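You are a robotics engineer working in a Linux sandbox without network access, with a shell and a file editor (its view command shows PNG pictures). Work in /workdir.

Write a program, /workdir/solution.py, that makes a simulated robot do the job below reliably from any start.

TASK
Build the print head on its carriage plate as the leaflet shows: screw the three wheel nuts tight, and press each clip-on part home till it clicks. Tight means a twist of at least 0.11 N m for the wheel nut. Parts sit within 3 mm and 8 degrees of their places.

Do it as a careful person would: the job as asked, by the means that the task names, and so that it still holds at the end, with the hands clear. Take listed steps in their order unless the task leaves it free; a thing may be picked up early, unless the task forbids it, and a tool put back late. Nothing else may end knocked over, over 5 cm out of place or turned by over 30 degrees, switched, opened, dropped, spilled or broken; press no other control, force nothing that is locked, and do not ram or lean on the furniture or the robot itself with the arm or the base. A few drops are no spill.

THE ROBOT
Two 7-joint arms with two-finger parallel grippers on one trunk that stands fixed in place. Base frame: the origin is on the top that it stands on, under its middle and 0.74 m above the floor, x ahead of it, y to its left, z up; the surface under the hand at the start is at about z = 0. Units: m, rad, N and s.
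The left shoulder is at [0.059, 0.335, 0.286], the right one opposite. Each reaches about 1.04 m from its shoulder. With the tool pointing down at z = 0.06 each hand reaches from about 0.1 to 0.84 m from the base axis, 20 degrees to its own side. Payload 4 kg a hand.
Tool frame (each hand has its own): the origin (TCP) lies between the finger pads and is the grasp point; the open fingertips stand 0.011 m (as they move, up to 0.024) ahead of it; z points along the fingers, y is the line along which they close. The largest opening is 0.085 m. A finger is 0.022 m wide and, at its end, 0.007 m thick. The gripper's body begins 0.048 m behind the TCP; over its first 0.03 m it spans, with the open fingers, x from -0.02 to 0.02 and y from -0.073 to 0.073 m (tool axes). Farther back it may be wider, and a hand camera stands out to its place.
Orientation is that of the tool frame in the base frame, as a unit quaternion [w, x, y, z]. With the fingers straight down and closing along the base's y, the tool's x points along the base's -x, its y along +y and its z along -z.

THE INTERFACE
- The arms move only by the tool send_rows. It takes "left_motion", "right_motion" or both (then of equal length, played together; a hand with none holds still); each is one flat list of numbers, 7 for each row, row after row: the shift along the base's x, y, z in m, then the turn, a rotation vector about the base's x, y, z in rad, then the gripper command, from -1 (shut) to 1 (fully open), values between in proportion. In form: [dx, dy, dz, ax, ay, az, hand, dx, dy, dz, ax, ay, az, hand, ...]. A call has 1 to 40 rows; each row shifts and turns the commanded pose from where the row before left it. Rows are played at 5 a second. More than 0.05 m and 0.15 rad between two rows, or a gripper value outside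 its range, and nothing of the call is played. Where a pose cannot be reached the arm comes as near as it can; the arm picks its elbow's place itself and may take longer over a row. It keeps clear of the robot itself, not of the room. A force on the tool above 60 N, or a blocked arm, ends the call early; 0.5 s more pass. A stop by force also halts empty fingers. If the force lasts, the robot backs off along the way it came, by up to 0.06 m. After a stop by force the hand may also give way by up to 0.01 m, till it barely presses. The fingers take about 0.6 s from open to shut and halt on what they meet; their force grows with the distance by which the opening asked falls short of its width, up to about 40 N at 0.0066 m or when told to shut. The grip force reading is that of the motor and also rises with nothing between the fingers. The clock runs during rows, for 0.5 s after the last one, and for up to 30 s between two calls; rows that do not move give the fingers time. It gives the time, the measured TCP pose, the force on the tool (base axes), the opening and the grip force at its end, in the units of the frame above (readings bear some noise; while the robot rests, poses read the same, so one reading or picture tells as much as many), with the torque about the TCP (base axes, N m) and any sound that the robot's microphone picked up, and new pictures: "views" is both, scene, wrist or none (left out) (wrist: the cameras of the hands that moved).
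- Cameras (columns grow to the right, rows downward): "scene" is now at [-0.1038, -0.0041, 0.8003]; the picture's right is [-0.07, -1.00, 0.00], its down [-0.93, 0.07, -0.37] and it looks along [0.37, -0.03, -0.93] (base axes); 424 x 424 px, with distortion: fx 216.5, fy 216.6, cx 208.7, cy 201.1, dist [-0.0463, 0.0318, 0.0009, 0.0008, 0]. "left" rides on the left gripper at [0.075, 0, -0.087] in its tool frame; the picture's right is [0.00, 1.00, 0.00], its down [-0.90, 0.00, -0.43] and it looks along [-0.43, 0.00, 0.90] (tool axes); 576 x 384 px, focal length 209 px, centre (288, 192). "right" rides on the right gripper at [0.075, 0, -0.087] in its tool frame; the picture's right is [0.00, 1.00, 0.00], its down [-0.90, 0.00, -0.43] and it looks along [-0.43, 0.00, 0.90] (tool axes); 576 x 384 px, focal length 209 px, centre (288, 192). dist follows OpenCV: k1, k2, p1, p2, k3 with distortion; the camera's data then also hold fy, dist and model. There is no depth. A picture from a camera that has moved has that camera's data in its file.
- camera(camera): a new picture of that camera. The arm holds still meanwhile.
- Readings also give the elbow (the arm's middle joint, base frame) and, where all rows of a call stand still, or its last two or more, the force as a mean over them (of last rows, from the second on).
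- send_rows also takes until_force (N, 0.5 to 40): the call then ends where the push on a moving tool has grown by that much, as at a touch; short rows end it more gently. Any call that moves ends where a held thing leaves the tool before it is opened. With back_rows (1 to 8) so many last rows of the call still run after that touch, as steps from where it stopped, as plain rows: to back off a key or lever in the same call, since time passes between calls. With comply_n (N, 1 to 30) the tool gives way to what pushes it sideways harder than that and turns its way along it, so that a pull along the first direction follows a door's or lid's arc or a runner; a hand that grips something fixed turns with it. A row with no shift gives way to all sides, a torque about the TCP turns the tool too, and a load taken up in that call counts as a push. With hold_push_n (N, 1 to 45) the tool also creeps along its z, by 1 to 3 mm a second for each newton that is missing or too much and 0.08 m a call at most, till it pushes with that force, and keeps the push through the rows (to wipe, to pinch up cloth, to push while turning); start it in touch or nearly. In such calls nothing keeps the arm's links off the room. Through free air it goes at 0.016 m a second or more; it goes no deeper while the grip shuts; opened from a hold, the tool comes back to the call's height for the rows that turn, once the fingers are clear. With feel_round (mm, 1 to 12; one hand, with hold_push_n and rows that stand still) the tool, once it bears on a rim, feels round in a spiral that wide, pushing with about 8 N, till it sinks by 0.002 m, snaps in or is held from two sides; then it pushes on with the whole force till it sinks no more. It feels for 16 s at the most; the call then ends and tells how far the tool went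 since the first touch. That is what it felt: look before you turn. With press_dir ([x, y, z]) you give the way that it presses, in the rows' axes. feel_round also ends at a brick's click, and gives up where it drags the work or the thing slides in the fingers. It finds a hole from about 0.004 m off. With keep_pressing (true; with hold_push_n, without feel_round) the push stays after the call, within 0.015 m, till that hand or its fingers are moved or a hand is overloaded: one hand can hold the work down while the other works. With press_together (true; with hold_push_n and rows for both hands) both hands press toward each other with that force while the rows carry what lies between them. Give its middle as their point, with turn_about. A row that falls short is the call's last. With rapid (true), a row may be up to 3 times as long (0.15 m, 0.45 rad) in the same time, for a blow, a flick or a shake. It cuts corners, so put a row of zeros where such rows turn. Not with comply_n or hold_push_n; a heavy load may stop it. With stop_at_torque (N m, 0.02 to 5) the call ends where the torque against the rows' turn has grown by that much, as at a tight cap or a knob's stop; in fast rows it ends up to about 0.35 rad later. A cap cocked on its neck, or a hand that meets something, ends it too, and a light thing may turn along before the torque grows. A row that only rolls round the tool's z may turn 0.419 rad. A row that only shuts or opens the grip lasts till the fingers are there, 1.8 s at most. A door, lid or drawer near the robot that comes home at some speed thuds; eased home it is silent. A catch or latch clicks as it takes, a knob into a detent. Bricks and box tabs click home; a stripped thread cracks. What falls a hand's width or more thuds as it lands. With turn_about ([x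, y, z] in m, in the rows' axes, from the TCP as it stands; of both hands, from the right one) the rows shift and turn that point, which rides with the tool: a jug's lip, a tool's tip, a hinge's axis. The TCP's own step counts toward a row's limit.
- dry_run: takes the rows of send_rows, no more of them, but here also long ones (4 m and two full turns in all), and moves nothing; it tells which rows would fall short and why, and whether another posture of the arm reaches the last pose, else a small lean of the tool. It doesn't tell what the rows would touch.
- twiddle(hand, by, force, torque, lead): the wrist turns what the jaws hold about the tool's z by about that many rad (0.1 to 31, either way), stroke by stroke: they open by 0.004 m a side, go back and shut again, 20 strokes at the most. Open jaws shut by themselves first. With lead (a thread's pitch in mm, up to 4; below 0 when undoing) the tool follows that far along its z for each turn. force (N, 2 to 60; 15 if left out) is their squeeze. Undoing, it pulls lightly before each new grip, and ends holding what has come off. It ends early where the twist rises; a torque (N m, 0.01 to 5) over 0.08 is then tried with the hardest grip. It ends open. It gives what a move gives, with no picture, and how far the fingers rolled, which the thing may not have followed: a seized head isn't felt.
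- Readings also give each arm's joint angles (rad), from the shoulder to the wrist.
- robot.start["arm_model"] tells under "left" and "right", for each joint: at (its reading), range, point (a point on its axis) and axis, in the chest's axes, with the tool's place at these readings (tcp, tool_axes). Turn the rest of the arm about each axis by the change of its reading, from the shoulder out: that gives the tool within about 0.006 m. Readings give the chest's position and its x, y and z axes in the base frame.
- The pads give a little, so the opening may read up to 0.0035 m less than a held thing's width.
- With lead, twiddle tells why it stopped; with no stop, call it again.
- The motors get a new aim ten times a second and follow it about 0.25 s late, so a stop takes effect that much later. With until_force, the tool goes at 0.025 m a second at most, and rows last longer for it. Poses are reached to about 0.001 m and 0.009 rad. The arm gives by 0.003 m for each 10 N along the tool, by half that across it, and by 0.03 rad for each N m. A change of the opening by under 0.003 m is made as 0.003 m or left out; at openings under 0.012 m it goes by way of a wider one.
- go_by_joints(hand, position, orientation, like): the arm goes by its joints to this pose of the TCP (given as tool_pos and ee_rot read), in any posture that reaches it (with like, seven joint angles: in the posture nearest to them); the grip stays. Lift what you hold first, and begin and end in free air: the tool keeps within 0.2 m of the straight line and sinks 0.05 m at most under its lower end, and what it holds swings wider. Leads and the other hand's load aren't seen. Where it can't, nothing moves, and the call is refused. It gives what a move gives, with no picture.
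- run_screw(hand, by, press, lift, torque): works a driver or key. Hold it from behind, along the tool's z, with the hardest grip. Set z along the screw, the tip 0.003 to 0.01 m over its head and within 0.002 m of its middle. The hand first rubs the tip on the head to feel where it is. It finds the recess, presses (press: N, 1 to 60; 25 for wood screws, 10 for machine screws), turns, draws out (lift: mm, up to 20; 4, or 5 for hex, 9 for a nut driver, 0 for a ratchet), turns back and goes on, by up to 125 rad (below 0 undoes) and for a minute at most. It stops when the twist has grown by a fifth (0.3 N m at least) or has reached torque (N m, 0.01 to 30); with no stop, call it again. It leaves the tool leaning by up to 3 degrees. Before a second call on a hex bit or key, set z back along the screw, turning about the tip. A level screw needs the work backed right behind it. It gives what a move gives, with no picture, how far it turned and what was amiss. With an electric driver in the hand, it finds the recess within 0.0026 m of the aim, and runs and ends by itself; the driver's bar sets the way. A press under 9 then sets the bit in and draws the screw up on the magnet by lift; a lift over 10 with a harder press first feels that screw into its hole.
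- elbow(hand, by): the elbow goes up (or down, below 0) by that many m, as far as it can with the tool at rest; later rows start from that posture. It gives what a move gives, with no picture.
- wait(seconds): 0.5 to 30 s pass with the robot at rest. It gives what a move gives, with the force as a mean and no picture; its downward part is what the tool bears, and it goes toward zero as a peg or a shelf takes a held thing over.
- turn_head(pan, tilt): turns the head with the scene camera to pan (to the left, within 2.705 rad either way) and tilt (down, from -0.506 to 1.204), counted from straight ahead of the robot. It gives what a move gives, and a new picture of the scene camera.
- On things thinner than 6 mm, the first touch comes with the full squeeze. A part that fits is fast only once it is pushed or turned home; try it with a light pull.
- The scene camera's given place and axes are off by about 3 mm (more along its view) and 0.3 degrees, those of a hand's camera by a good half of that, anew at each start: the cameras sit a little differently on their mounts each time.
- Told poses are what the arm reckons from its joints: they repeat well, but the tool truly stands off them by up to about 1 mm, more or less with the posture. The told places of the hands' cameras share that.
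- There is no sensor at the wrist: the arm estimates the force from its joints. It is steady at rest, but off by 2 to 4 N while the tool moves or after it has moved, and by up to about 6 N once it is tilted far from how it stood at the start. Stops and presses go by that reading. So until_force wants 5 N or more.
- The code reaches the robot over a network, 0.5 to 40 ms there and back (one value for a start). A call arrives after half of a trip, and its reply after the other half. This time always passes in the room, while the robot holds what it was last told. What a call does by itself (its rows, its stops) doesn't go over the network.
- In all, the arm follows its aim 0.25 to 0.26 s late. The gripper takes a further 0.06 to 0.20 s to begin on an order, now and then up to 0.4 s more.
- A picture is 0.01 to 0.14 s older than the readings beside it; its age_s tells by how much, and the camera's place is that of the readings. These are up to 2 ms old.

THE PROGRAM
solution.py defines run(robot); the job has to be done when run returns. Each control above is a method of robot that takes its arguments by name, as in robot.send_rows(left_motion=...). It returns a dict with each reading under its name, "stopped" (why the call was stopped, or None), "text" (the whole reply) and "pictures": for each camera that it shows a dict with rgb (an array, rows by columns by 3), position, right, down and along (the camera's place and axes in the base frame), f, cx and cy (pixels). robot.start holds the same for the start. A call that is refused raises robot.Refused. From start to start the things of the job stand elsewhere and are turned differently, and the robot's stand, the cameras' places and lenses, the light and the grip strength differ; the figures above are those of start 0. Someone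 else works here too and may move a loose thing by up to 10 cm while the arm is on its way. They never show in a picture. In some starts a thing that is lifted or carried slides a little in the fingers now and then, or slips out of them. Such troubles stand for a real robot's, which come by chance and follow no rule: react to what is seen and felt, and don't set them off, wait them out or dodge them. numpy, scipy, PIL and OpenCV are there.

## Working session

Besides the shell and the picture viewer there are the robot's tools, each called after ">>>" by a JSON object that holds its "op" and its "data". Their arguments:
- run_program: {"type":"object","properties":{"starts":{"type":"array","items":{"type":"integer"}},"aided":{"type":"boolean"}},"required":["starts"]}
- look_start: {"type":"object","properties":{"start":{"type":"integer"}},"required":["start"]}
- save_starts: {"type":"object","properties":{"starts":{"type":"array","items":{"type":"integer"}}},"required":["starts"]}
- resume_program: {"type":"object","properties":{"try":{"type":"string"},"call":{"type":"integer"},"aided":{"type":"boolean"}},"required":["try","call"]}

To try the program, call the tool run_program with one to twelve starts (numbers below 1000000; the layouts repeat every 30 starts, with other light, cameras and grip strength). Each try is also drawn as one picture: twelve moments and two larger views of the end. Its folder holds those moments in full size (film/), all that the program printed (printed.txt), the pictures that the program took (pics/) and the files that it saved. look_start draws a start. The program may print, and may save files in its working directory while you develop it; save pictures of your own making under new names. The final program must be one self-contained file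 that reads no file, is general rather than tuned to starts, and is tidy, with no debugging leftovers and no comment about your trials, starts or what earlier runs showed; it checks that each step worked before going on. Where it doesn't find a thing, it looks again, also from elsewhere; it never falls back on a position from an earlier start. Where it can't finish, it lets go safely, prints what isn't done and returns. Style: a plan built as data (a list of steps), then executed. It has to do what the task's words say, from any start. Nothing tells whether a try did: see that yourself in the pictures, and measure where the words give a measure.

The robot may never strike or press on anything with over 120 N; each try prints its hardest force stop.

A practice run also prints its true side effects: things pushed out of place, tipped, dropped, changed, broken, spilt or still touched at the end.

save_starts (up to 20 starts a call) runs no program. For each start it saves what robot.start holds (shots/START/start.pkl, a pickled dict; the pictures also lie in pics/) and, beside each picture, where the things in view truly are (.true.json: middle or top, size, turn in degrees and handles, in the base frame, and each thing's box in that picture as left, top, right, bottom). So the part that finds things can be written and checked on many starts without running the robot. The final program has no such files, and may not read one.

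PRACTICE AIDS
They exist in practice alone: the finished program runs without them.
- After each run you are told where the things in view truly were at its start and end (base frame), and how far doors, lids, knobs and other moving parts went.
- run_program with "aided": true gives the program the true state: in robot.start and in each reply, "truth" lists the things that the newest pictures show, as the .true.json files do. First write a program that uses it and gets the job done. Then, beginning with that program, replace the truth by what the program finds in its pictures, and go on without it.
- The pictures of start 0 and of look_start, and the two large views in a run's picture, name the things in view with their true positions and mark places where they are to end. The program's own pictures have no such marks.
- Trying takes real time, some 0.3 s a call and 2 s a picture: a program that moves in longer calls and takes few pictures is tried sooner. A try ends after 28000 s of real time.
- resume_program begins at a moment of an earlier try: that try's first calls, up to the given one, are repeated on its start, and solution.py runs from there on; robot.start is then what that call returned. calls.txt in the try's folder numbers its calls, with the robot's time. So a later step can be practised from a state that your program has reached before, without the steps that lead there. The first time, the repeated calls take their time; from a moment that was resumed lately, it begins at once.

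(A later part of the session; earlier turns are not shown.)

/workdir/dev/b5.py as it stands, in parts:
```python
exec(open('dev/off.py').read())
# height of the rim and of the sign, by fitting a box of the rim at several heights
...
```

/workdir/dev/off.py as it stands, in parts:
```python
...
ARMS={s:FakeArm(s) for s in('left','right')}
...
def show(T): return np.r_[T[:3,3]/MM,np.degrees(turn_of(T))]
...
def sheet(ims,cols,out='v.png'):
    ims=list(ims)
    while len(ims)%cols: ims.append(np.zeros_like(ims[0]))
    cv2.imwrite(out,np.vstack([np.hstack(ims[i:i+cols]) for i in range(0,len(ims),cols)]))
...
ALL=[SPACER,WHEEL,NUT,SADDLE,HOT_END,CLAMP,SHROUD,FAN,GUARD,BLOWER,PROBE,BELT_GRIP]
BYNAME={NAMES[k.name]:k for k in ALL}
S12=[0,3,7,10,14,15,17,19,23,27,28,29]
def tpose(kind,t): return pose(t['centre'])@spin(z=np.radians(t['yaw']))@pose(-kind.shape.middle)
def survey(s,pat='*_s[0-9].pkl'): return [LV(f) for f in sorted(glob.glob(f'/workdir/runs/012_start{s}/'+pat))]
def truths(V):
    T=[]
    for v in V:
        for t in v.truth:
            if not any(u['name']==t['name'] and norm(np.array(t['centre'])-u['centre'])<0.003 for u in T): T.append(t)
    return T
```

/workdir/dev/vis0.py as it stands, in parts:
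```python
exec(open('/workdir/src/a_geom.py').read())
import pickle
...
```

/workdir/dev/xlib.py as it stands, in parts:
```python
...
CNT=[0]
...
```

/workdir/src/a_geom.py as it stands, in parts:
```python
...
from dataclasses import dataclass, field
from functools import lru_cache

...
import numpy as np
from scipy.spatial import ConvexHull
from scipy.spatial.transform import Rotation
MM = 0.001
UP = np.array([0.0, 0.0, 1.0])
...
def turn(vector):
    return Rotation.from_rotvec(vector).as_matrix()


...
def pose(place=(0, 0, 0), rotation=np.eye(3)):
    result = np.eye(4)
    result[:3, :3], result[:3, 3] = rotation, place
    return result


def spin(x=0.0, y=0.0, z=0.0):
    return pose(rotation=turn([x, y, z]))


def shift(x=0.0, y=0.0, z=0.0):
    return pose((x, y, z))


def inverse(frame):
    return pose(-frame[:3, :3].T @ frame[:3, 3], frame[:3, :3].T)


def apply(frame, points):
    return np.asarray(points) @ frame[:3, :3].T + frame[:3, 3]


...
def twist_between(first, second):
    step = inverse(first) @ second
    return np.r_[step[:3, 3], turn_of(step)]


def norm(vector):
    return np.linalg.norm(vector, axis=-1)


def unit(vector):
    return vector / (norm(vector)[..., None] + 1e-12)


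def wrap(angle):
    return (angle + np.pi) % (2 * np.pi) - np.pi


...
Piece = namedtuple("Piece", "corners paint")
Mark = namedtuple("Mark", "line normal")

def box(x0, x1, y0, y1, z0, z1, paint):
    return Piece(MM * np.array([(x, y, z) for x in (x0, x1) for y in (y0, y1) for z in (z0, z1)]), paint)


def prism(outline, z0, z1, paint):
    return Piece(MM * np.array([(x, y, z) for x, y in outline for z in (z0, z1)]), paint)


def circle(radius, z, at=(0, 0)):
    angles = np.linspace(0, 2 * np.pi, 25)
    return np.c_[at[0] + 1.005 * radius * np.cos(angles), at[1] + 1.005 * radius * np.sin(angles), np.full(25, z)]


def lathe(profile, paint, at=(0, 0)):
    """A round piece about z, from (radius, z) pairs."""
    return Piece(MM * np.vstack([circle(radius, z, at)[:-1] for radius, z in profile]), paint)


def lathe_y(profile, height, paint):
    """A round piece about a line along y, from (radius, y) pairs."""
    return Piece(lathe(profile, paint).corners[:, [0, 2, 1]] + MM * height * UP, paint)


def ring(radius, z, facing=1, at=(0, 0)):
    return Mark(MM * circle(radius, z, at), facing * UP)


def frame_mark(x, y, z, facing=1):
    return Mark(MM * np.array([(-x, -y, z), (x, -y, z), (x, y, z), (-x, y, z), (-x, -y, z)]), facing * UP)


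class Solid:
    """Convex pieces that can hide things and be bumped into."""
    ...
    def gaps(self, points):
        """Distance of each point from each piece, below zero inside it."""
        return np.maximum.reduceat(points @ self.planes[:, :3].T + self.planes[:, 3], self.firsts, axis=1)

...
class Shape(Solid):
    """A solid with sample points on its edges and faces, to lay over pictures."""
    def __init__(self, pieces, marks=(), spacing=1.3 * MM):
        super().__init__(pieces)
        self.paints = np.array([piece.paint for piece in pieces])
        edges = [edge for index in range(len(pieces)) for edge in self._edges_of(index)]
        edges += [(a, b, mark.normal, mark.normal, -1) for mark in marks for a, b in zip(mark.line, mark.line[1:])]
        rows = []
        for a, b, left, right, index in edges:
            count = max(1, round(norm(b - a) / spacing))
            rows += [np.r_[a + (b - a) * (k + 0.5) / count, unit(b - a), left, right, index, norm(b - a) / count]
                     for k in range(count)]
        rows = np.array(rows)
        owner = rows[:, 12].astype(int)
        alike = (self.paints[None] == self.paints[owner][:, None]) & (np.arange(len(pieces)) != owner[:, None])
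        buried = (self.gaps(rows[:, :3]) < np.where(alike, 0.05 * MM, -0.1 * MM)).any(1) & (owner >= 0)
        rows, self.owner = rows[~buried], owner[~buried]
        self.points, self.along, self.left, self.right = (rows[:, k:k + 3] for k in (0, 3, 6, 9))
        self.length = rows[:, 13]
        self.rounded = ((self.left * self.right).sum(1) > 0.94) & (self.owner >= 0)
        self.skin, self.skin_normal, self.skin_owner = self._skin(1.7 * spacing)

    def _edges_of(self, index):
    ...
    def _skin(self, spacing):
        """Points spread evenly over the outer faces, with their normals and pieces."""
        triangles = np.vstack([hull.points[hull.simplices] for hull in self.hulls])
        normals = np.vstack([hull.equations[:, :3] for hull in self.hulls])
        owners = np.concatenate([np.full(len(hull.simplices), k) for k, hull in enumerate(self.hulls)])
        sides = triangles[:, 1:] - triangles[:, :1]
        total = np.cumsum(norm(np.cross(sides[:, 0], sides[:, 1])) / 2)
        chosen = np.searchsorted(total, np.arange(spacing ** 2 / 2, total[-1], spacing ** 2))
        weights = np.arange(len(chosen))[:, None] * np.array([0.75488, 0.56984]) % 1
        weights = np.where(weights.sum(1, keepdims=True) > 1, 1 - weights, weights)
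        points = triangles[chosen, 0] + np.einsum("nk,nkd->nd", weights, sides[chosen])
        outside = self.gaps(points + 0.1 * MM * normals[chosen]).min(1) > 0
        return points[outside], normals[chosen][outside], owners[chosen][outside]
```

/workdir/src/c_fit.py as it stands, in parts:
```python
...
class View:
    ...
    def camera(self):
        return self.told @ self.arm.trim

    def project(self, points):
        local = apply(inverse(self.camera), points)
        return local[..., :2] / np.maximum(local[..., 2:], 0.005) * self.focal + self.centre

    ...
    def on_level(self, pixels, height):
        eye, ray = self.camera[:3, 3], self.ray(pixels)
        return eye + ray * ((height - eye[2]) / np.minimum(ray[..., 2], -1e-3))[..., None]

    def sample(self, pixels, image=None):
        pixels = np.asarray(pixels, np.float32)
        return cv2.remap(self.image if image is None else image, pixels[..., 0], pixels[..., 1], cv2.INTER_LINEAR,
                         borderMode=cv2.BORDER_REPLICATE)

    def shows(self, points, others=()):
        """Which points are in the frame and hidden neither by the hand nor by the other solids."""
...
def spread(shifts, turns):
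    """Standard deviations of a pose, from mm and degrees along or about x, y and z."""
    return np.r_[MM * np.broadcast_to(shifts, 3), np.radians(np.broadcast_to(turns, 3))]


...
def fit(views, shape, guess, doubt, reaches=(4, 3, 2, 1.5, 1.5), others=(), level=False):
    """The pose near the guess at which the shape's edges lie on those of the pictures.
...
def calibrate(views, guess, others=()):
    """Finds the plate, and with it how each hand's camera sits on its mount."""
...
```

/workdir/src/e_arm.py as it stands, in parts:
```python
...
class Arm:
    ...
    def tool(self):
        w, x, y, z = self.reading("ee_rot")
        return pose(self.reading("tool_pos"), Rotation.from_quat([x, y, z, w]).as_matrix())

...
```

```bash
cd /workdir && cp -r src src_v1 && python3 - <<'E'
import re
s=open('src/a_geom.py').read()
s=s.replace('from functools import lru_cache','from functools import cached_property, lru_cache\nfrom itertools import product')
s=s.replace('from scipy.spatial import ConvexHull','from scipy.optimize import linprog\nfrom scipy.spatial import ConvexHull')
s=s.replace('Mark = namedtuple("Mark", "line normal")','Mark = namedtuple("Mark", "line normal paint", defaults=[None])     # a line on a face; with a paint, a patch')
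s=s.replace('''def ring(radius, z, facing=1, at=(0, 0)):
    return Mark(MM * circle(radius, z, at), facing * UP)


def frame_mark(x, y, z, facing=1):
    return Mark(MM * np.array([(-x, -y, z), (x, -y, z), (x, y, z), (-x, y, z), (-x, -y, z)]), facing * UP)
''','''def ring(radius, z, paint=None):
    """A round mark on a part's top or, at z = 0, on its underside."""
    return Mark(MM * circle(radius, z), UP if z else -UP, paint)


def oblong(x, y, z, paint=None):
    return Mark(MM * np.array([(-x, -y, z), (x, -y, z), (x, y, z), (-x, y, z), (-x, -y, z)]), UP if z else -UP, paint)
''')
s=s.replace('''        super().__init__(pieces)
        self.paints''','''        super().__init__(pieces)
        self.marks = marks
        self.paints''')
s=s.replace('''        self.skin, self.skin_normal, self.skin_owner = self._skin(1.7 * spacing)
''','''        self.cloud = np.vstack([self.points[::2], self._skin(2.5 * spacing)])
''')
s=s.replace('''        """Points spread evenly over the outer faces, with their normals and pieces."""''','''        """Points spread evenly over the outer faces."""''')
s=s.replace('''        owners = np.concatenate([np.full(len(hull.simplices), k) for k, hull in enumerate(self.hulls)])
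''','')
s=s.replace('''        outside = self.gaps(points + 0.1 * MM * normals[chosen]).min(1) > 0
        return points[outside], normals[chosen][outside], owners[chosen][outside]
''','''        return points[self.gaps(points + 0.1 * MM * normals[chosen]).min(1) > 0]
''')
open('src/a_geom.py','w').write(s.rstrip()+'\n')
E
cat > src/b_parts.py <<'E'


# ---------------------------------------------------------------- the parts, the board and the hand

# Where a part can be taken: the point between the pads, the axis they close along, the width there,
# and how far past the point the fingertips should reach.
Handle = namedtuple("Handle", "point axis width depth")


def handle(point, axis, width, depth=3):
    return Handle(MM * np.array(point, float), np.eye(3)["xyz".index(axis)], MM * width, MM * depth)


@dataclass(eq=False)
class Kind:
    name: str
    paint: str                  # the one to look for
    shape: Shape
    handles: list
    turns: int = 1              # how many turns about z leave it the same; 0 if it is round
    two_sided: bool = False     # whether it is the same upside down
    pocket: tuple = None        # half sizes of the pocket in its underside, where only that tells its sides apart


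def both_sides(x0, x1, *rest):
    return [box(x0, x1, *rest), box(-x1, -x0, *rest)]


SPACER = Kind("spacer", "red", Shape(
    [lathe([(6, 0), (6, 10)], "red")], [ring(3.65, 10), ring(3.65, 0)], 1.0 * MM),
    [handle((0, 0, 5), "x", 12)], turns=0, two_sided=True)
WHEEL = Kind("wheel", "black", Shape(
    [lathe([(9.5, 0), (12, 2.5), (12, 7.5), (9.5, 10)], "black")],
    [ring(radius, z, paint) for z in (0, 10) for radius, paint in ((8.3, "metal"), (2.9, "any"))]),
    [handle((0, 0, 5), "x", 24)], turns=0, two_sided=True)
NUT = Kind("nut", "blue", Shape(
    [lathe([(10.3, 6), (10.3, 14)], "blue"), lathe([(6, 0), (6, 6)], "blue")], [ring(2.6, 14, "any"), ring(3.6, 0, "any")]),
    [handle((0, 0, 10), "x", 20.6, 4)], turns=0)
SADDLE = Kind("saddle", "green", Shape(
    [box(-13.5, 13.5, -30, 27, 0, 7, "green"), box(-18, 18, -30, -25.2, 0, 7, "green"),
     box(-18, 18, 12.2, 27, 0, 7, "green"), *both_sides(10, 13.5, -11.5, 10, 6, 12, "green"),
     *both_sides(6.7, 13.7, 17.1, 22.1, 6, 31.6, "green")]),
    [handle((0, -1, 6), "x", 27), handle((0, -1.5, 3.5), "y", 57), handle((0, -18, 3.5), "z", 7)])
HOT_END = Kind("hot end", "red", Shape(
    [lathe_y([(11, -11), (11, 13.1)], 11, "metal"), lathe_y([(7.9, 13.1), (7.9, 18.5)], 11, "metal"),
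     lathe_y([(6, 18.5), (6, 24.6)], 11, "metal"), lathe_y([(7.9, 24.6), (7.9, 28.7)], 11, "metal"),
     box(-7.8, 7.8, -25.3, -14.8, 1, 17.7, "red"), lathe_y([(3.5, -25.3), (3.5, -28.5), (0.7, -31.2)], 11, "any")]),
    [handle((0, 1, 11), "x", 22), handle((0, -1.25, 11), "y", 59.9), handle((0, 1, 11), "z", 22)])
CLAMP = Kind("clamp", "orange", Shape(
    [box(-16.8, 16.8, -5.5, 5.5, 0, 11, "orange")]),
    [handle((0, 0, 5.5), "x", 33.6, 2.5), handle((0, 0, 5.5), "y", 11, 1), handle((0, 0, 5.5), "z", 11)],
    turns=2, pocket=(14, 2.8))
SHROUD = Kind("shroud", "white", Shape(
    [*both_sides(14.2, 18.2, -18.2, 18.2, 0, 31, "white"), box(-18.2, 18.2, -18.2, 18.2, 31, 37.5, "white")],
    [oblong(16, 16, 37.5), ring(13, 35.5, "any")]),
    [handle((0, 0, 28), "x", 36.4, 5), handle((0, 0, 33), "y", 36.4)], turns=2)
FAN = Kind("fan", "black", Shape(
    [box(-15, 15, -15, 15, 0, 10, "black")], [ring(6.5, 10, "orange")]),
    [handle((0, 0, 6), "x", 30, 2.5), handle((0, 0, 5), "z", 10)], turns=4)
GUARD = Kind("guard", "yellow", Shape(
    [box(-17.8, 17.8, -17.8, 17.8, 0, 8.7, "yellow")]),
    [handle((0, 0, 5), "x", 35.6, 2.5), handle((0, 0, 4.35), "z", 8.7)], turns=4)
BLOWER = Kind("blower", "teal", Shape(
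    [box(-15, 15, -15, 15, 0, 13, "black"),
     prism([(-13.5, -15), (8, -15), (-18.2, -32), (-23.8, -29.2)], 0, 9.6, "teal")], [ring(5.7, 13, "metal")]),
    [handle((12, 0, 6.5), "y", 30), handle((0, 0, 6.5), "x", 30), handle((0, 0, 6.5), "z", 13)])
PROBE = Kind("probe", "purple", Shape(
    [box(-7, 7, -14, 14, 0, 15, "purple"), lathe_y([(5, -14), (5, -20), (3.1, -24)], 8, "white"),
     lathe_y([(0.8, -24), (0.8, -32)], 8, "any")]),
    [handle((0, 0, 7.5), "x", 14, -1), handle((0, 0, 7.5), "z", 15)], pocket=(4, 9))
BELT_GRIP = Kind("belt grip", "grey", Shape(
    [box(-9, 9, -7.5, 7.5, 0, 9, "grey"), box(-9, 9, -7.5, -1, 9, 15, "grey"), box(-9, 9, 1, 7.5, 9, 15, "grey")],
    [oblong(9, 1, 15, "any")]),
    [handle((0, 0, 6), "y", 15, 2), handle((0, 0, 6), "x", 18, 2), handle((0, 0, 7.5), "z", 15)], turns=2, pocket=(5, 4))

# The board's frame has its origin in the middle of the plate's top, which lies this high over the table.
PLATE_TOP = 0.013
PLATE_HALF = (71.5, 75.5)
STUDS = [(-35, 58), (35, 58), (0, 18)]
STUD_HEIGHT = 32.5
BOSSES = [(-56, 16, 4.75, 3.75), (56, 16, 4.75, 3.75), (-50, -40, 3.75, 8.75), (50, -40, 6.75, 8.75),
          (0, -34, 4.75, 13.75)]


def plate_shape():
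    """Studs, bosses and those stretches of the plate's rim that its jig leaves free."""
    x, y = PLATE_HALF
    stretches = [[(a * x, b * 15, 0), (a * x, b * 55, 0)] for a in (1, -1) for b in (1, -1)]
    stretches += [[(b * 15, a * y, 0), (b * 52, a * y, 0)] for a in (1, -1) for b in (1, -1)]
    pieces = [box(u - w, u + w, v - d, v + d, 0, 3, "black") for u, v, w, d in BOSSES]
    pieces += [lathe([(2.5, 0), (2.5, STUD_HEIGHT)], "metal", at) for at in STUDS]
    return Shape(pieces, [Mark(MM * np.array(line), UP) for line in stretches], 1.8 * MM)


PLATE = plate_shape()
BOARD = Shape([box(-360, 360, -110, 170, -13, -4, "wood"), box(-72, 72, -76, 76, -4, 0, "metal"),
               box(-360, 360, -110, -104, -4, 0, "wood"), box(-360, 360, 164, 170, -4, 0, "wood"),
               *both_sides(354, 360, -110, 170, -4, 0, "wood"), box(-351, -229, 155, 163, -4, 21, "wood"),
               box(-78, 78, -82, 82, -4, -0.5, "grey")], spacing=3 * MM)
LEAFLET_FOOT, LEAFLET_LEAN = 0.2, 0.53       # it stands behind the board and leans back


def fingertip(opening):
    """How far the fingertips stand ahead of the TCP; they swing on links."""
    return np.sqrt(0.05715 ** 2 - (opening / 2 - 0.0049) ** 2) - 0.032


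WRIST = [lathe([(48, -260), (48, -85)], "hand"), box(30, 92, -17, 17, -122, -78, "hand")]


def hand_pieces(opening):
    tip, half = fingertip(opening) / MM, opening / 2 / MM
    pieces = [box(-22, 22, -45, 45, -85, -48, "hand")]
    for side in (1, -1):
        pad = [(7.5, 0), (11, 3.5), (11, 38), (-11, 38), (-11, 3.5), (-7.5, 0)]
        link = [(6.5, 6), (11, 6), (12.7, 10), (35, 48), (42, 65), (6.5, 48)]
        knuckle = [(half - 1, tip - 40), (half + 12, tip - 39), (half + 40, tip - 65), (66, -70), (6, -62)]
        pieces += [Piece(MM * np.array([(x, side * (half + y), tip - z) for x, z in pad for y in (0, 6.7)]), "hand"),
                   Piece(MM * np.array([(x, side * (half + y), tip - z) for x in (-8, 8) for y, z in link]), "hand"),
                   Piece(MM * np.array([(x, side * y, z) for x in (-19.5, 19.5) for y, z in knuckle]), "hand")]
    return pieces


@lru_cache(maxsize=None)
def hand_solid(millimetres, with_wrist=False):
    return Solid(hand_pieces(millimetres * MM) + WRIST * with_wrist)
E
cat > src/d_find.py <<'E'


# ---------------------------------------------------------------- finding things by their paints and outlines

# Ranges of hue (degrees), saturation and brightness (1 is the table's).
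PAINTS = {"red": (-16, 17, 0.45, 2, 0.2, 9), "orange": (17, 35, 0.53, 2, 0.45, 9), "yellow": (37, 60, 0.52, 2, 0.5, 9),
          "green": (65, 135, 0.3, 2, 0.15, 9), "teal": (125, 193, 0.22, 2, 0.2, 9), "blue": (194, 235, 0.22, 2, 0.25, 9),
          "purple": (255, 340, 0.25, 2, 0.05, 9), "wood": (22, 55, 0.22, 0.6, 0.7, 9), "black": (-99, 399, -1, 2, -1, 0.68),
          "white": (-99, 399, -1, 0.27, 0.7, 9), "metal": (-99, 399, -1, 0.33, 0.4, 9), "grey": (-99, 399, -1, 0.2, 0.72, 1.5),
          "shade": (-99, 399, -1, 0.55, -1, 0.75)}
SIDE_PAINTS = {"grey": "shade"}
PATCH_COLOURS = np.array([(0, 0, 0), (1, 1, 0), (1, 0, 1), (0, 1, 1), (1, 0, 0), (0, 1, 0), (0, 0, 1), (1, 1, 1)] * 2, np.float32)


def table_colour(views):
    pixels = np.concatenate([view.image[:220:4, ::4].reshape(-1, 3) for view in views])
    top = pixels.max(1)
    return np.median(pixels[(top - pixels.min(1) < 0.22 * top) & (top > 50) & (top < 235)], axis=0)


def edge_field(image):
    """Strength and direction of an image's edges, as vectors at the double angle."""
    across, down = (cv2.Sobel(image, cv2.CV_32F, *order, scale=1 / 8) for order in ((1, 0), (0, 1)))
    total = np.ones((1, 3), np.float32)
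    return cv2.merge([cv2.transform(across * across - down * down, total), cv2.transform(2 * across * down, total)])


def fill(image, pixels, value):
    cv2.fillConvexPoly(image, cv2.convexHull(np.round(16 * pixels).astype(np.int32)), value, shift=4)


class Layers:
    """What the search reads from a picture: where it is clear of the hand, its edges and its paints."""

    def __init__(self, view):
        self.view, self.paints = view, {}
        self.hsv = cv2.cvtColor(view.image / view.arm.table_colour, cv2.COLOR_RGB2HSV)
        self.clear = np.pad(np.ones(view.size[::-1] - 4, np.float32), 2)
        for solid, frame in view.blinds:
            for piece in solid.pieces:
                fill(self.clear, view.project(apply(frame, piece.corners)).clip(-1500, 1500), 0)
        self.clear = cv2.erode(self.clear, np.ones((3, 3)))
        edges = edge_field(np.log(view.image + 40))
        self.edges = edges * (self.clear / (norm(edges) + 0.04 ** 2))[..., None]

    def paint(self, name):
        if name not in self.paints:
            ranges, share = np.reshape(PAINTS[name], (3, 2)).tolist(), self.clear
            hue, *others = cv2.split(self.hsv)
            hue = hue - 360 * (hue > 340 + ranges[0][1]).astype(np.float32) if name == "red" else hue
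            for values, (low, high), softness in zip([hue, *others], ranges, (6, 0.12, 0.2)):
                share = share * np.clip(np.minimum(values - low, high - values) / softness + 0.5, 0, 1)
            self.paints[name] = share
        return self.paints[name]


def patches(view, shape, frame):
    """The shape as the view would show it, from far to near: pixels around each patch, its paint, if it is lit."""
    eye, up, found = apply(inverse(frame), view.camera[:3, 3]), frame[2, :3], []
    for hull, paint in sorted(zip(shape.hulls, shape.paints), key=lambda pair: -norm(pair[0].points.mean(0) - eye)):
        pixels = view.project(apply(frame, hull.points))
        lit = (hull.equations[:, :3] @ up > 0.6) & (hull.equations @ np.r_[eye, 1] > 0)
        found.append((pixels, SIDE_PAINTS.get(paint, paint), False))
        if lit.any():
            found.append((pixels[hull.simplices[lit].ravel()], paint, True))
    return found + [(view.project(apply(frame, mark.line)), mark.paint, True) for mark in shape.marks
                    if mark.paint and mark.normal @ (eye - mark.line[0]) > 0]


def likeness(view, kind, frame, reach=1):
    """How well the picture shows the part there, give or take so many pixels: a score up to 1, the part's
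    clear area in pixels, and the best shift."""
    layers, drawn = view.layers, patches(view, kind.shape, frame)
    pixels = np.vstack([patch[0] for patch in drawn])
    corner, size = np.floor(pixels.min(0)) - 4, np.ceil(np.ptp(pixels, axis=0)).astype(int) + 10
    if size.max() > 250 or (corner + size < 0).any() or (corner > view.size).any():
        return 0.0, 0.0, np.zeros(2)

    def window(layer, margin):
        return cv2.getRectSubPix(layer, tuple((size + 2 * margin).tolist()), tuple(corner + (size - 1) / 2))

    def mean_over(layer, weights):
        return cv2.matchTemplate(window(layer, reach), weights, cv2.TM_CCORR) / (np.abs(weights).sum() + 1e-6)

    looks, stencil = list(dict.fromkeys(patch[1:] for patch in drawn)), np.zeros(size[::-1], np.uint8)
    for patch in drawn:
        fill(stencil, patch[0] - corner, looks.index(patch[1:]) + 1)
    clear = window(layers.clear, 0)
    area = float(clear[stencil > 0].sum())
    if area < 0.45 * np.count_nonzero(stencil):
        return 0.0, 0.0, np.zeros(2)

    logs, weights = 0, 0
    for paint in {paint for paint, _ in looks} - {"any"}:
        mask = clear * np.array([False] + [paint == other for other, _ in looks])[stencil]
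        logs = logs + np.sqrt(mask.sum()) * np.log(0.1 + 0.9 * mean_over(layers.paint(paint), mask).clip(0))
        weights += np.sqrt(mask.sum())
    score = np.exp(logs / (weights + 1e-6))
    if kind.paint not in ("grey", "white"):
        near, far = (cv2.dilate(stencil, np.ones((width, width))) > 0 for width in (3, 9))
        score *= 1 - 0.8 * mean_over(layers.paint(kind.paint), clear * (far & ~near))
    lines = edge_field(cv2.GaussianBlur(PATCH_COLOURS[stencil], (0, 0), 0.6)) * clear[..., None]
    score *= np.clip(sum(mean_over(layers.edges[k], lines[..., k].copy()) * np.abs(lines[..., k]).sum() for k in (0, 1))
                     / (norm(lines).sum() + 1e-6), 0, 1)
    _, best, _, where = cv2.minMaxLoc(score)
    return best, area, np.array(where) - reach
E
python3 - <<'E'
s=open('/workdir/src/d_find.py').read()
s=s.replace("self.edges = edges * (self.clear / (norm(edges) + 0.04 ** 2))[..., None]","self.edges = cv2.split(edges * (self.clear / (norm(edges) + 0.04 ** 2))[..., None])")
open('/workdir/src/d_find.py','w').write(s)
s=open('/workdir/src/c_fit.py').read()
s=s.replace('''    def project(self, points):''','''    @cached_property
    def layers(self):
        return Layers(self)

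    def project(self, points):''')
open('/workdir/src/c_fit.py','w').write(s)
E
cat >> dev/off.py <<'E'
def load(s,pat='*.pkl'):
    V=survey(s,pat)
    for side,a in ARMS.items():
        a.trim=np.eye(4); a.table_colour=table_colour([v for v in V if v.arm is a][:5])
    return V,truths(V)
E
cat > dev/b6.py <<'E'
exec(open('dev/off.py').read())
import collections
D=collections.defaultdict(list); t0=time.time(); n=0
for s in S12:
    V,T=load(s,'*_s[0-9].pkl')
    for t in T:
        k=BYNAME.get(t['name'])
        if k is None or t['tilt']>5: continue
        X=tpose(k,t); r=[likeness(v,k,X,3) for v in V if norm(v.camera[:3,3]-X[:3,3])<0.5]; n+=len(r)
        r=[x for x in r if x[1]>0]
        if r: D[k].append((max(x[0] for x in r),np.average([x[0] for x in r],weights=[x[1] for x in r]),len(r)))
        else: print('unseen',s,t)
print((time.time()-t0)/n)
for k in ALL: a=np.array(D[k]); print(k.name.ljust(10),np.percentile(a[:,0],[0,10,50,100]),np.percentile(a[:,1],[0,10,50,100]),a[:,2].min())
v=V[2]; im=v.rgb.copy(); im[v.layers.clear<0.5]//=2; im[v.layers.clear<0.5,0]+=90
sheet([im[:,:,::-1],(np.hypot(*v.layers.edges)*255).astype('u1')[...,None].repeat(3,2)]+[(v.layers.paint(p)*255).astype('u1')[...,None].repeat(3,2) for p in('grey','shade','black','wood')],3)
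E
export OPENBLAS_NUM_THREADS=1; python3 dev/b6.py
```

```text
0.0035974530430583213
spacer     [0.4  0.48 0.59 0.78] [0.35 0.4  0.5  0.62] 2.0
wheel      [0.47 0.65 0.75 0.84] [0.39 0.52 0.66 0.79] 2.0
nut        [0.49 0.57 0.64 0.69] [0.47 0.51 0.57 0.64] 2.0
saddle     [0.6  0.63 0.67 0.73] [0.51 0.58 0.61 0.65] 3.0
hot end    [0.38 0.41 0.48 0.56] [0.33 0.33 0.41 0.49] 3.0
clamp      [0.56 0.71 0.76 0.83] [0.56 0.57 0.71 0.78] 1.0
shroud     [0.55 0.59 0.63 0.75] [0.49 0.5  0.51 0.61] 3.0
fan        [0.65 0.7  0.75 0.8 ] [0.56 0.61 0.66 0.72] 3.0
guard      [0.71 0.75 0.79 0.85] [0.66 0.67 0.73 0.77] 3.0
blower     [0.65 0.66 0.71 0.79] [0.57 0.58 0.65 0.69] 2.0
probe      [0.61 0.63 0.66 0.79] [0.58 0.61 0.63 0.66] 2.0
belt grip  [0.5  0.53 0.58 0.7 ] [0.42 0.46 0.5  0.57] 3.0
```

View /workdir/v.png

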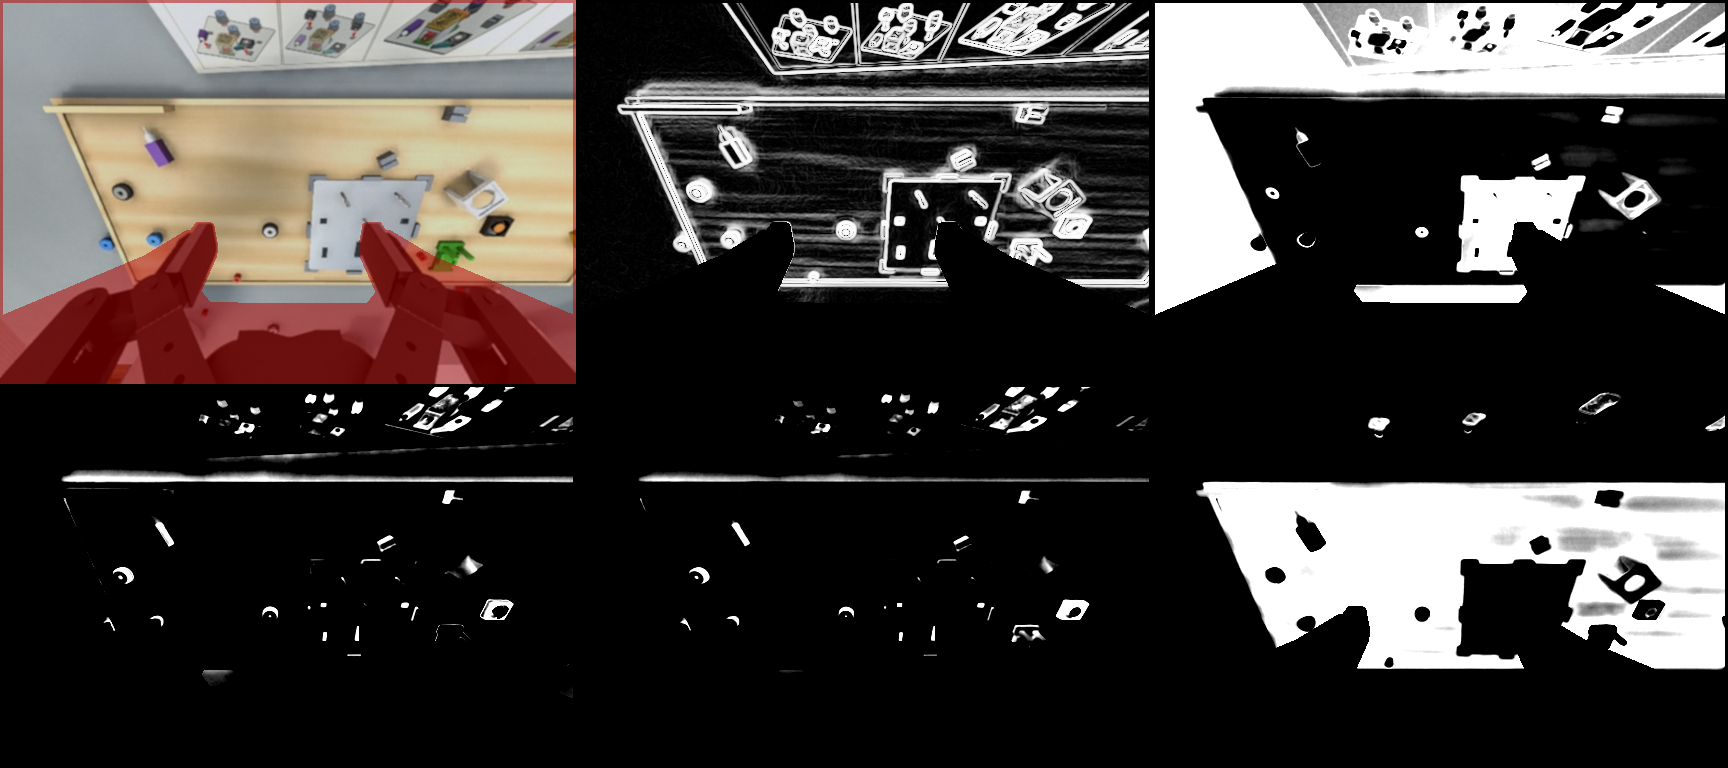

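```bash
cd /workdir && python3 - <<'E'
s=open('/workdir/src/d_find.py').read()
s=s.replace('"wood": (22, 55, 0.22, 0.6, 0.7, 9)','"wood": (20, 62, 0.15, 0.6, 0.7, 9)').replace('0.04 ** 2','0.055 ** 2')
s+='''

def pocket_evidence(view, kind, frame):
    """From 1, if a dark pocket shows where it should, to -1, if that face is plain; 0 if it is turned away."""
    facing = -unit(view.camera[:3, 3] - frame[:3, 3]) @ frame[:3, 2]
    spots = MM * np.array([(x, y, 0) for x, y in product((-1, 0, 1), repeat=2) if x or y]) * [*kind.pocket, 0]
    inner, outer = apply(frame, 0.4 * spots), apply(frame, spots + 1.7 * MM * np.sign(spots))
    if facing < 0.25 or not view.shows(outer).all():
        return 0.0
    dark, light = (np.median(view.sample(view.project(points)[None]).sum(2)) + 10 for points in (inner, outer))
    return min(1, 2 * facing) * np.clip(np.log(light / dark) / 0.15 - 1, -1, 1)


def score_of(views, kind, frame):
    """How well the pictures together show the part there; None if none of them has it in sight."""
    scores, areas, _ = zip(*(likeness(view, kind, frame) for view in views))
    if not any(areas):
        return None
    score = np.average(scores, weights=areas)
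    if kind.pocket:
        score += 0.06 * np.clip(sum(pocket_evidence(view, kind, frame) for view in views), -1, 1)
    return score


def level_grid(step):
    """Points on the table top, as far as the arms reach."""
    x, y = np.meshgrid(np.arange(-0.04, 0.62, step), np.arange(-0.6, 0.6, step), indexing="ij")
    return np.dstack([x, y, np.full_like(x, PLATE_TOP)])


def find_board(views):
    """The rough frame of the wooden board with the pale plate on it, or None."""
    step = 4 * MM
    grid = level_grid(step)
    wood, seen = 0, 0
    for view in views:
        pixels, weight = view.project(grid), norm(grid - view.camera[:3, 3]) ** -3
        wood = wood + weight * view.sample(pixels, view.layers.paint("wood"))
        seen = seen + weight * view.sample(pixels, view.layers.clear)
    wood = np.pad((2 * wood - seen) / (seen + 1), 60).astype(np.float32)
    offsets = step * np.dstack([*np.mgrid[-102:103, -102:103], np.zeros((205, 205))])
    found = []
    for yaw in np.radians(np.arange(0, 360, 3)):
        gaps = BOARD.gaps(offsets.reshape(-1, 3) @ turn(yaw * UP) - 4 * MM * UP)
        pattern = np.select([gaps[:, -1] < MM, gaps[:, 0] < MM, gaps[:, 0] < 20 * MM], [-3, 1, -2]).astype(np.float32)
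        _, best, _, where = cv2.minMaxLoc(cv2.matchTemplate(wood, pattern.reshape(205, 205), cv2.TM_CCORR))
        found.append((best / np.abs(pattern).sum(), yaw, grid[0, 0] + step * np.array([where[1] + 42, where[0] + 42, 0])))
    score, yaw, place = max(found, key=lambda entry: entry[0])
    return pose(place) @ spin(z=yaw) if score > 0.5 else None


def ground(board, points):
    """The height of the board, or else of the table, under each point."""
    local, height = apply(inverse(board), points), np.zeros(len(points))
    for piece in BOARD.pieces:
        low, high = piece.corners.min(0) + 0.8 * MM, piece.corners.max(0) - 0.8 * MM * (1 - UP)
        over = ((local[:, :2] > low[:2]) & (local[:, :2] < high[:2])).all(1)
        height[over] = np.maximum(height[over], PLATE_TOP + high[2])
    return height


def behind_leaflet(board, points):
    """How far each point lies behind the leaflet's face."""
    local = apply(inverse(board), points)
    return (local[..., 1] - LEAFLET_FOOT - LEAFLET_LEAN * points[..., 2]) / np.hypot(1, LEAFLET_LEAN)


def rests(kind):
    """Turns that lay a part on each of its different sides, the upright one first."""
    sides = [(0, 0), (0, 1)] + [(2, 0)] * (not kind.two_sided) + [(1, 0)] * (kind.turns in (1, 2))
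    return [spin(x * np.pi / 2, y * np.pi / 2) for x, y in sides + [(-1, 0), (0, -1)] * (kind.turns == 1)]


def turned_about(frame, point, rotation):
    return pose(point) @ pose(rotation=rotation) @ pose(-point) @ frame


def laid_level(shape, frame, board):
    """The frame with its nearest axis upright, on the ground that most of the shape lies over."""
    axis = np.abs(frame[2, :3]).argmax()
    upward = frame[:3, axis] * np.sign(frame[2, axis])
    frame = turned_about(frame, apply(frame, shape.middle), turn(unit(np.cross(upward, UP)) * np.arccos(min(1, upward[2]))))
    height = np.percentile(ground(board, apply(frame, shape.cloud[::5])), 40, method="lower")
    return shift(z=height - apply(frame, shape.corners)[:, 2].min()) @ frame


def settled(shape, frame, board):
    """The frame after the shape has sunk and tipped as far as the ground lets it."""
    points, middle = apply(frame, np.vstack([shape.corners, shape.cloud])), apply(frame, shape.middle)
    rise, x, y = linprog([1, 0, 0], -np.c_[np.ones(len(points)), (points - middle)[:, :2]],
                         points[:, 2] - ground(board, points), bounds=[(None, None), (-0.35, 0.35), (-0.35, 0.35)]).x
    return shift(z=rise) @ turned_about(frame, middle, turn([y, -x, 0]))


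@dataclass(eq=False)
class Part:
    kind: Kind
    frame: np.ndarray
    score: float
    views: list                 # pictures of it since it last moved

    @property
    def place(self):
        return apply(self.frame, self.kind.shape.middle)

    def overlaps(self, other):
        return other.kind.shape.gaps(apply(inverse(other.frame), self.place[None])).min() < 4 * MM


def measured(views, kind, frame, board):
    """The part, fitted to the nearest pictures of it: lying level or, if that fits better, tipped."""
    shape, place = kind.shape, apply(frame, kind.shape.middle)
    views = sorted((view for view in views if view.shows(apply(frame, shape.cloud[::9])).mean() > 0.6),
                   key=lambda view: norm(view.camera[:3, 3] - place))[:3]
    if not views:
        return Part(kind, frame, 0.0, [])
    level = laid_level(shape, frame, board)
    level = fit(views, shape, level, spread((4, 4, 0.1), (0.1, 0.1, 8)), (3, 2, 1.5), level=True)
    options, tipped = [(level, 0.0)], settled(shape, level, board)
    if norm(twist_between(level, tipped) * [1, 1, 1, 0.03, 0.03, 0.03]) > 1.5 * MM:
        options += [(fit(views, shape, start, spread((4, 4, 2), 8), (5, 4, 3, 2, 1.5), level=True), 0.015)
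                    for start in (frame, tipped)]
    parts = [Part(kind, option, (score_of(views, kind, option) or 0) - oddness - 0.035 * (option[2, 2] < 0.7), views)
             for option, oddness in options]
    return max(parts, key=lambda part: part.score)


def seeds(views, kind, board):
    """Spots that may show the part's paint, the strongest first: (strength, view, pixel, point)."""
    step, found = 2.5 * MM, []
    grid = level_grid(step)
    painted = np.vstack([piece.corners for piece in kind.shape.pieces if piece.paint == kind.paint])
    blur = np.sort(np.ptp(painted, axis=0))[1] / 3.5 / step
    for view in views:
        pixels = view.project(grid)
        nearness = np.minimum(1, 0.3 / norm(grid - view.camera[:3, 3])) * (behind_leaflet(board, grid) < 0)
        for paint in [kind.paint] + ["shade"] * (kind.paint in ("white", "grey")):
            layer = view.sample(pixels, view.layers.paint(paint))
            clear = cv2.GaussianBlur(view.sample(pixels, view.layers.clear), (0, 0), 3 * blur)
            strength = cv2.GaussianBlur(layer, (0, 0), blur) - cv2.GaussianBlur(layer, (0, 0), 3 * blur) / (clear + 1e-3)
            peaks = (strength >= cv2.dilate(strength, np.ones((7, 7)))) & (strength * nearness > 0.12)
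            found += zip((strength * nearness * clear)[peaks], [view] * peaks.sum(), pixels[peaks], grid[peaks])
    return sorted(found, key=lambda seed: -seed[0]), (painted.min(0) + painted.max(0)) / 2


def part_at(views, view, pixel, kind, painted, board):
    """The pose in which the part best explains the spot at that pixel."""
    shape, guesses = kind.shape, []
    point = view.on_level(pixel, PLATE_TOP)
    reach = int(np.ceil((3 * MM + 0.35 * shape.radius) * view.focal / norm(point - view.camera[:3, 3])))
    for rest in rests(kind):
        rest = laid_level(shape, pose(point) @ rest @ pose(-painted), board)
        spot = apply(rest, painted)
        rest, spot = pose(view.on_level(pixel, spot[2]) - spot) @ rest, view.on_level(pixel, spot[2])
        turns = kind.turns if abs(rest[2, 2]) > 0.7 else 1
        frames = [turned_about(rest, spot, turn(yaw * UP)) for yaw in np.radians(range(0, 360 // turns if turns else 1, 15))]
        score, _, pixels, frame = max(((*likeness(view, kind, frame, reach), frame) for frame in frames), key=lambda entry: entry[0])
        guesses.append((score, pose(view.on_level(pixel + pixels, spot[2]) - spot) @ frame))
        if guesses[0][0] < 0.12 or guesses[0][0] > 0.6 and kind is not NUT and not kind.pocket:
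            break
    best = max(score for score, _ in guesses)
    parts = [measured(views, kind, frame, board) for score, frame in guesses if score > max(0.22, best - 0.12)]
    return max(parts, key=lambda part: part.score, default=None)


SURE = 0.3      # the least score of a part that is really there


def search(views, kind, board, known, tries=12):
    """Parts of that kind which the pictures show and which none of the known ones explains, the likeliest first."""
    spots, painted = seeds(views, kind, board)
    tried, parts = [], []
    for _, view, pixel, point in spots:
        line = np.array([view.on_level(pixel, height) for height in (0.005, 0.013, 0.021, 0.03, 0.04)])
        if (sum(norm(point - other) < 10 * MM for other in tried) > 1 or len(tried) >= tries
                or any(part.kind.shape.gaps(apply(inverse(part.frame), line)).min() < MM
                       for part in known + parts if part.score > SURE + 0.1)):
            continue
        tried.append(point)
        part = part_at(views, view, pixel, kind, painted, board)
        if part and part.score > SURE - 0.1:
            parts.append(part)
    return sorted(parts, key=lambda part: -part.score)
'''
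open('/workdir/src/d_find.py','w').write(s)
E
cat > dev/b7.py <<'E'
exec(open('dev/off.py').read())
ORDER=[SADDLE,GUARD,PROBE,NUT,BLOWER,FAN,CLAMP,HOT_END,SPACER,WHEEL,SHROUD,BELT_GRIP]; CNT={SPACER:3,WHEEL:3,NUT:3,BELT_GRIP:2}
for s in map(int,sys.argv[1:]):
    V,T=load(s); t0=time.time()
    B=find_board(V); t=[t for t in T if t['name']=='carriage plate'][0]; print('==',s,'board',show(B)[[0,1,5]],t['centre'],round(time.time()-t0,1))
    W=[v for v in V if norm(v.tool[:2,3]-B[:2,3])<0.01]; 
    B=calibrate(W or V,B); print('  cal',show(B)[[0,1,5]],len(W))
    known=[]
    for k in ORDER:
        t0=time.time(); ps=search(V,k,B,known); out=[]; n=0
        for p in ps:
            if any(p.overlaps(o) for o in known): continue
            ts=[t for t in T if BYNAME.get(t['name']) is k]; t=min(ts,key=lambda t:norm(p.place-t['centre'])) if ts else None
            d=norm(p.place-t['centre'])/MM if t else 999; tilt=np.degrees(np.arccos(np.clip(p.frame[2,2],-1,1)))
            if d<8:
                e=wrap(np.radians(t['yaw']-np.degrees(np.arctan2(p.frame[1,0],p.frame[0,0])))*k.turns)/max(k.turns,1)
                out.append(f"{p.score:.2f}"+(f"(d{d:.1f} y{np.degrees(e):.0f} t{tilt:.0f}/{t['tilt']})" if d>2.5 or abs(e)>0.06 or abs(tilt-t['tilt'])>3 or tilt>3 else ''))
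            else: out.append(f"X{p.score:.2f}@{p.place[0]:.2f},{p.place[1]:.2f}")
            n+=1
            if n<=CNT.get(k,1): known.append(p)
        print('  ',k.name,f'[{time.time()-t0:.1f}]',' '.join(out[:CNT.get(k,1)+2]),'MISSING' if n<CNT.get(k,1) else '',end=';')
    print()
E
export OPENBLAS_NUM_THREADS=1; python3 dev/b7.py 7 15 & python3 dev/b7.py 19 29 > /tmp/o2; wait; cat /tmp/o2
```

```text
== 7 board [316.   4. -90.] [0.318, 0.005, 0.028] 2.2
  cal [318.38   4.8  -90.16] 6
   saddle [1.1] 0.62 ;   guard [0.4] 0.73 ;   probe [0.8] 0.60 ;   nut [0.8] 0.59 0.54 0.47(d1.0 y0 t88/90) ;   blower [0.4] 0.65 ;   fan [0.6] 0.69 ;   clamp [0.9] 0.61 ;   hot end [11.0] 0.31 ;   spacer [1.0] 0.58 0.57 0.48 ;   wheel [0.9] 0.75 0.72 0.63 ;   shroud [2.2] 0.55 0.54 ;   belt grip [1.9] 0.58 0.54 ;
== 19 board [316.  56. -90.] [0.318, 0.055, 0.028] 2.2
  cal [317.65  55.24 -89.9 ] 3
   saddle [0.9] 0.52 ;   guard [0.4] 0.71(d2.7 y-1 t4/0) ;   probe [0.7] 0.64(d2.3 y156 t90/90) ;   nut [0.7] 0.60 0.59 0.58 ;   blower [0.3] 0.67 ;   fan [0.5] 0.73 ;   clamp [1.0] 0.69 ;   hot end [2.5] 0.48(d1.0 y4 t4/0) ;   spacer [0.8] 0.60 0.58 0.57(d1.8 y0 t90/0) ;   wheel [1.0] 0.73 0.71 0.49 ;   shroud [2.2] 0.60 ;   belt grip [1.5] 0.54 0.54 X0.21@0.28,0.00 ;Traceback (most recent call last):
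  File "/workdir/dev/b7.py", line 5, in <module>
    B=find_board(V); t=[t for t in T if t['name']=='carriage plate'][0]; print('==',s,'board',show(B)[[0,1,5]],t['centre'],round(time.time()-t0,1))
                       ~~~~~~~~~~~~~~~~~~~~~~~~~~~~~~~~~~~~~~~~~~~~~^^^
IndexError: list index out of range
Traceback (most recent call last):
  File "/workdir/dev/b7.py", line 5, in <module>
    B=find_board(V); t=[t for t in T if t['name']=='carriage plate'][0]; print('==',s,'board',show(B)[[0,1,5]],t['centre'],round(time.time()-t0,1))
                       ~~~~~~~~~~~~~~~~~~~~~~~~~~~~~~~~~~~~~~~~~~~~~^^^
IndexError: list index out of range
```

```bash
cd /workdir && python3 - <<'E'
s=open('/workdir/dev/off.py').read()
s=s.replace("    return V,truths(V)","""    class J: pass
    js=[]
    for f in glob.glob(f'/workdir/shots/{s%30}/pics/*.true.json'): j=J(); j.truth=json.load(open(f))['things']; js.append(j)
    T=truths(V+js)
    if not any(t['name']=='carriage plate' for t in T): T.append(dict(name='carriage plate',centre=[0,0,0]))
    return V,T""")
open('/workdir/dev/off.py','w').write(s)
s=open('/workdir/src/d_find.py').read()
s=s.replace("""        return other.kind.shape.gaps(apply(inverse(other.frame), self.place[None])).min() < 4 * MM""","""        return other.kind.shape.gaps(apply(inverse(other.frame), self.place[None])).min() < 4 * MM or norm(self.place - other.place) < 9 * MM""")
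open('/workdir/src/d_find.py','w').write(s)
E
export OPENBLAS_NUM_THREADS=1; python3 dev/b7.py 0 3 10 14 15 | cut -c1-900 & python3 dev/b7.py 17 23 27 28 29 > /tmp/o2; wait; cut -c1-900 /tmp/o2
```

```text
== 0 board [320.   4. -90.] [0, 0, 0] 2.0
  cal [317.25   5.31 -89.97] 0
   saddle [0.9] 0.62 ;   guard [0.3] 0.67 ;   probe [0.7] 0.64(d1.4 y-60 t90/0) ;   nut [0.7] 0.61 0.59 0.58 ;   blower [0.3] 0.62 ;   fan [0.4] 0.64 ;   clamp [0.9] 0.71 ;   hot end [12.3] 0.37 ;   spacer [0.8] 0.56 0.43 0.38(d1.8 y0 t88/0) ;   wheel [0.6] 0.73 0.72 0.58 ;   shroud [1.4]  MISSING;   belt grip [1.6] 0.51 X0.50@0.44,-0.02 ;
== 3 board [320.   8. -90.] [0.318, 0.005, 0.028] 2.0
  cal [317.47   5.83 -90.19] 3
   saddle [1.2] 0.48 ;   guard [0.3] 0.73 ;   probe [1.3] 0.57(d3.6 y1 t0/0) ;   nut [0.7] 0.50(d2.9 y0 t0/0) 0.45(d4.0 y0 t0/0) 0.44(d3.6 y0 t0/0) ;   blower [0.6] 0.57 ;   fan [0.5] 0.68 X0.37@-0.06,0.40 ;   clamp [0.8] 0.74 ;   hot end [11.9] 0.34 ;   spacer [1.5] 0.41(d2.2 y0 t88/0) 0.40(d3.2 y0 t0/0) 0.39(d3.9 y0 t83/0) ;   wheel [0.6] 0.75 0.69 0.59 ;   shroud [2.3] 0.51(d1.6 y0 t16/16) ;   belt grip [2.0] 0.57 0.48 X0.22@0.28,-0.05 ;
== 10 board [316. 104. -90.] [0.318, 0.105, 0.028] 2.3
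  cal [318.39 105.56 -90.01] 3
   saddle [0.8] 0.62 ;   guard [0.3] 0.64(d1.6 y4 t0/0) ;   probe [0.8] 0.57 ;   nut [0.9] 0.60 0.57 0.55 ;   blower [0.6] 0.65 ;   fan [0.5] 0.67 ;   clamp [0.9] 0.76 ;   hot end [11.3] 0.39 ;   spacer [1.2] 0.57 0.51 0.47 ;   wheel [1.0] 0.74 0.66 MISSING;   shroud [1.9] 0.46 ;   belt grip [1.9] 0.58 0.57 X0.22@0.28,0.05 ;
== 14 board [320. -44. -90.] [0, 0, 0] 2.2
  cal [317.47 -45.5  -89.97] 0
   saddle [1.0] 0.64 ;   guard [0.2] 0.69 ;   probe [0.7] 0.63 ;   nut [0.7] 0.56 0.51 0.49(d1.5 y0 t91/90) ;   blower [0.7] 0.67 ;   fan [0.6] 0.69 ;   clamp [0.7] 0.54 ;   hot end [9.1] 0.31 ;   spacer [1.2] 0.50 0.49 0.45 ;   wheel [0.7] 0.67 0.67 0.66 ;   shroud [1.8] 0.47 ;   belt grip [1.3] 0.49 0.43 ;
== 15 board [ 268. -144.  -90.] [0, 0, 0] 1.9
  cal [ 267.76 -144.89  -90.01] 0
   saddle [0.9] 0.45(d3.8 y-1 t0/0) ;   guard [0.2] 0.73 ;   probe [0.7] 0.64 ;   nut [0.7] 0.57 0.51 0.48 ;   blower [0.4] 0.69 ;   fan [0.5] 0.71 ;   clamp [1.2] 0.43 ;   hot end [7.7] 0.38 ;   spacer [1.0] 0.53 0.51 0.50 ;   wheel [0.5] 0.64 0.64 MISSING;   shroud [0.7]  MISSING;   belt grip [1.7] 0.46 0.22(d5.9 y4 t0/0) ;
== 17 board [268.   4. -90.] [0, 0, 0] 2.0
  cal [268.     4.3  -90.03] 0
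   saddle [0.7] 0.64 ;   guard [0.2] 0.70 ;   probe [0.7] 0.57 ;   nut [0.7] 0.59 0.59 0.57 ;   blower [0.6] 0.52 ;   fan [0.4] 0.65 ;   clamp [0.9] 0.68(d2.7 y1 t0/0) ;   hot end [7.1] 0.40 ;   spacer [0.7] 0.50(d0.7 y0 t92/0) 0.47 0.44 ;   wheel [0.8] 0.77 0.61 0.59 ;   shroud [1.4] 0.42(d1.1 y85 t0/0) ;   belt grip [1.3] 0.50 0.48(d1.0 y0 t90/0) ;
== 23 board [268. 104. -90.] [0.268, 0.105, 0.028] 2.0
  cal [268.18 105.18 -90.11] 3
   saddle [0.8] 0.62 ;   guard [0.4] 0.61 ;   probe [0.8] 0.63 ;   nut [0.7] 0.60 0.52 0.52 ;   blower [0.3] 0.64 ;   fan [0.5] 0.62(d0.2 y-4 t0/0) ;   clamp [0.8] 0.71 ;   hot end [9.0] 0.41 ;   spacer [0.7] 0.55 0.48(d2.5 y0 t87/0) 0.37(d2.4 y0 t85/0) ;   wheel [1.3]  MISSING;   shroud [1.1]  MISSING;   belt grip [1.8] 0.53 0.51 ;
== 27 board [320.  56. -90.] [0.318, 0.055, 0.028] 2.1
  cal [317.46  55.55 -90.07] 3
   saddle [0.8] 0.47 ;   guard [0.3] 0.64 ;   probe [0.8] 0.62 ;   nut [0.7] 0.56 0.48 0.44(d3.5 y0 t0/0) ;   blower [0.8] 0.65 ;   fan [0.4] 0.63 ;   clamp [0.9] 0.74 ;   hot end [14.4] 0.28(d2.7 y-0 t1/0) ;   spacer [1.1] 0.62 0.50(d2.7 y0 t96/0) 0.47(d3.4 y0 t91/90) ;   wheel [0.7] 0.49(d2.6 y0 t0/0) 0.39 MISSING;   shroud [2.5] 0.50 ;   belt grip [1.9] 0.53 0.49 X0.22@0.28,0.00 X0.21@0.28,0.00 ;
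== 28 board [268. -44. -90.] [0, 0, 0] 2.1
  cal [268.32 -45.45 -89.91] 0
   saddle [0.8] 0.59 ;   guard [0.2] 0.74 ;   probe [0.7] 0.60 ;   nut [0.8] 0.59 0.59 0.57 ;   blower [0.6] 0.67 ;   fan [0.4] 0.61 ;   clamp [1.2] 0.70 ;   hot end [2.7] 0.41 ;   spacer [0.5] 0.48 0.44(d1.8 y0 t90/0) 0.42 ;   wheel [0.8] 0.58 0.53 X0.22@0.39,-0.17 ;   shroud [2.5] 0.60 ;   belt grip [1.2] 0.53 MISSING;
== 29 board [316.   4. -90.] [0, 0, 0] 2.1
  cal [317.85   5.36 -90.04] 0
   saddle [0.9] 0.61 ;   guard [0.3] 0.71 ;   probe [0.6] 0.62 ;   nut [0.6] 0.53 0.51 0.50 ;   blower [0.6] 0.58 ;   fan [0.6] 0.67 X0.29@-0.07,-0.40 ;   clamp [0.7] 0.68(d0.9 y0 t90/0) ;   hot end [8.4] 0.37(d2.0 y0 t18/19) ;   spacer [1.2] 0.48 0.45 0.38 ;   wheel [0.7] 0.68 0.67 0.66 ;   shroud [1.3] 0.45 ;   belt grip [1.8] 0.50(d0.7 y0 t90/0) X0.47@0.47,-0.07 ;
```

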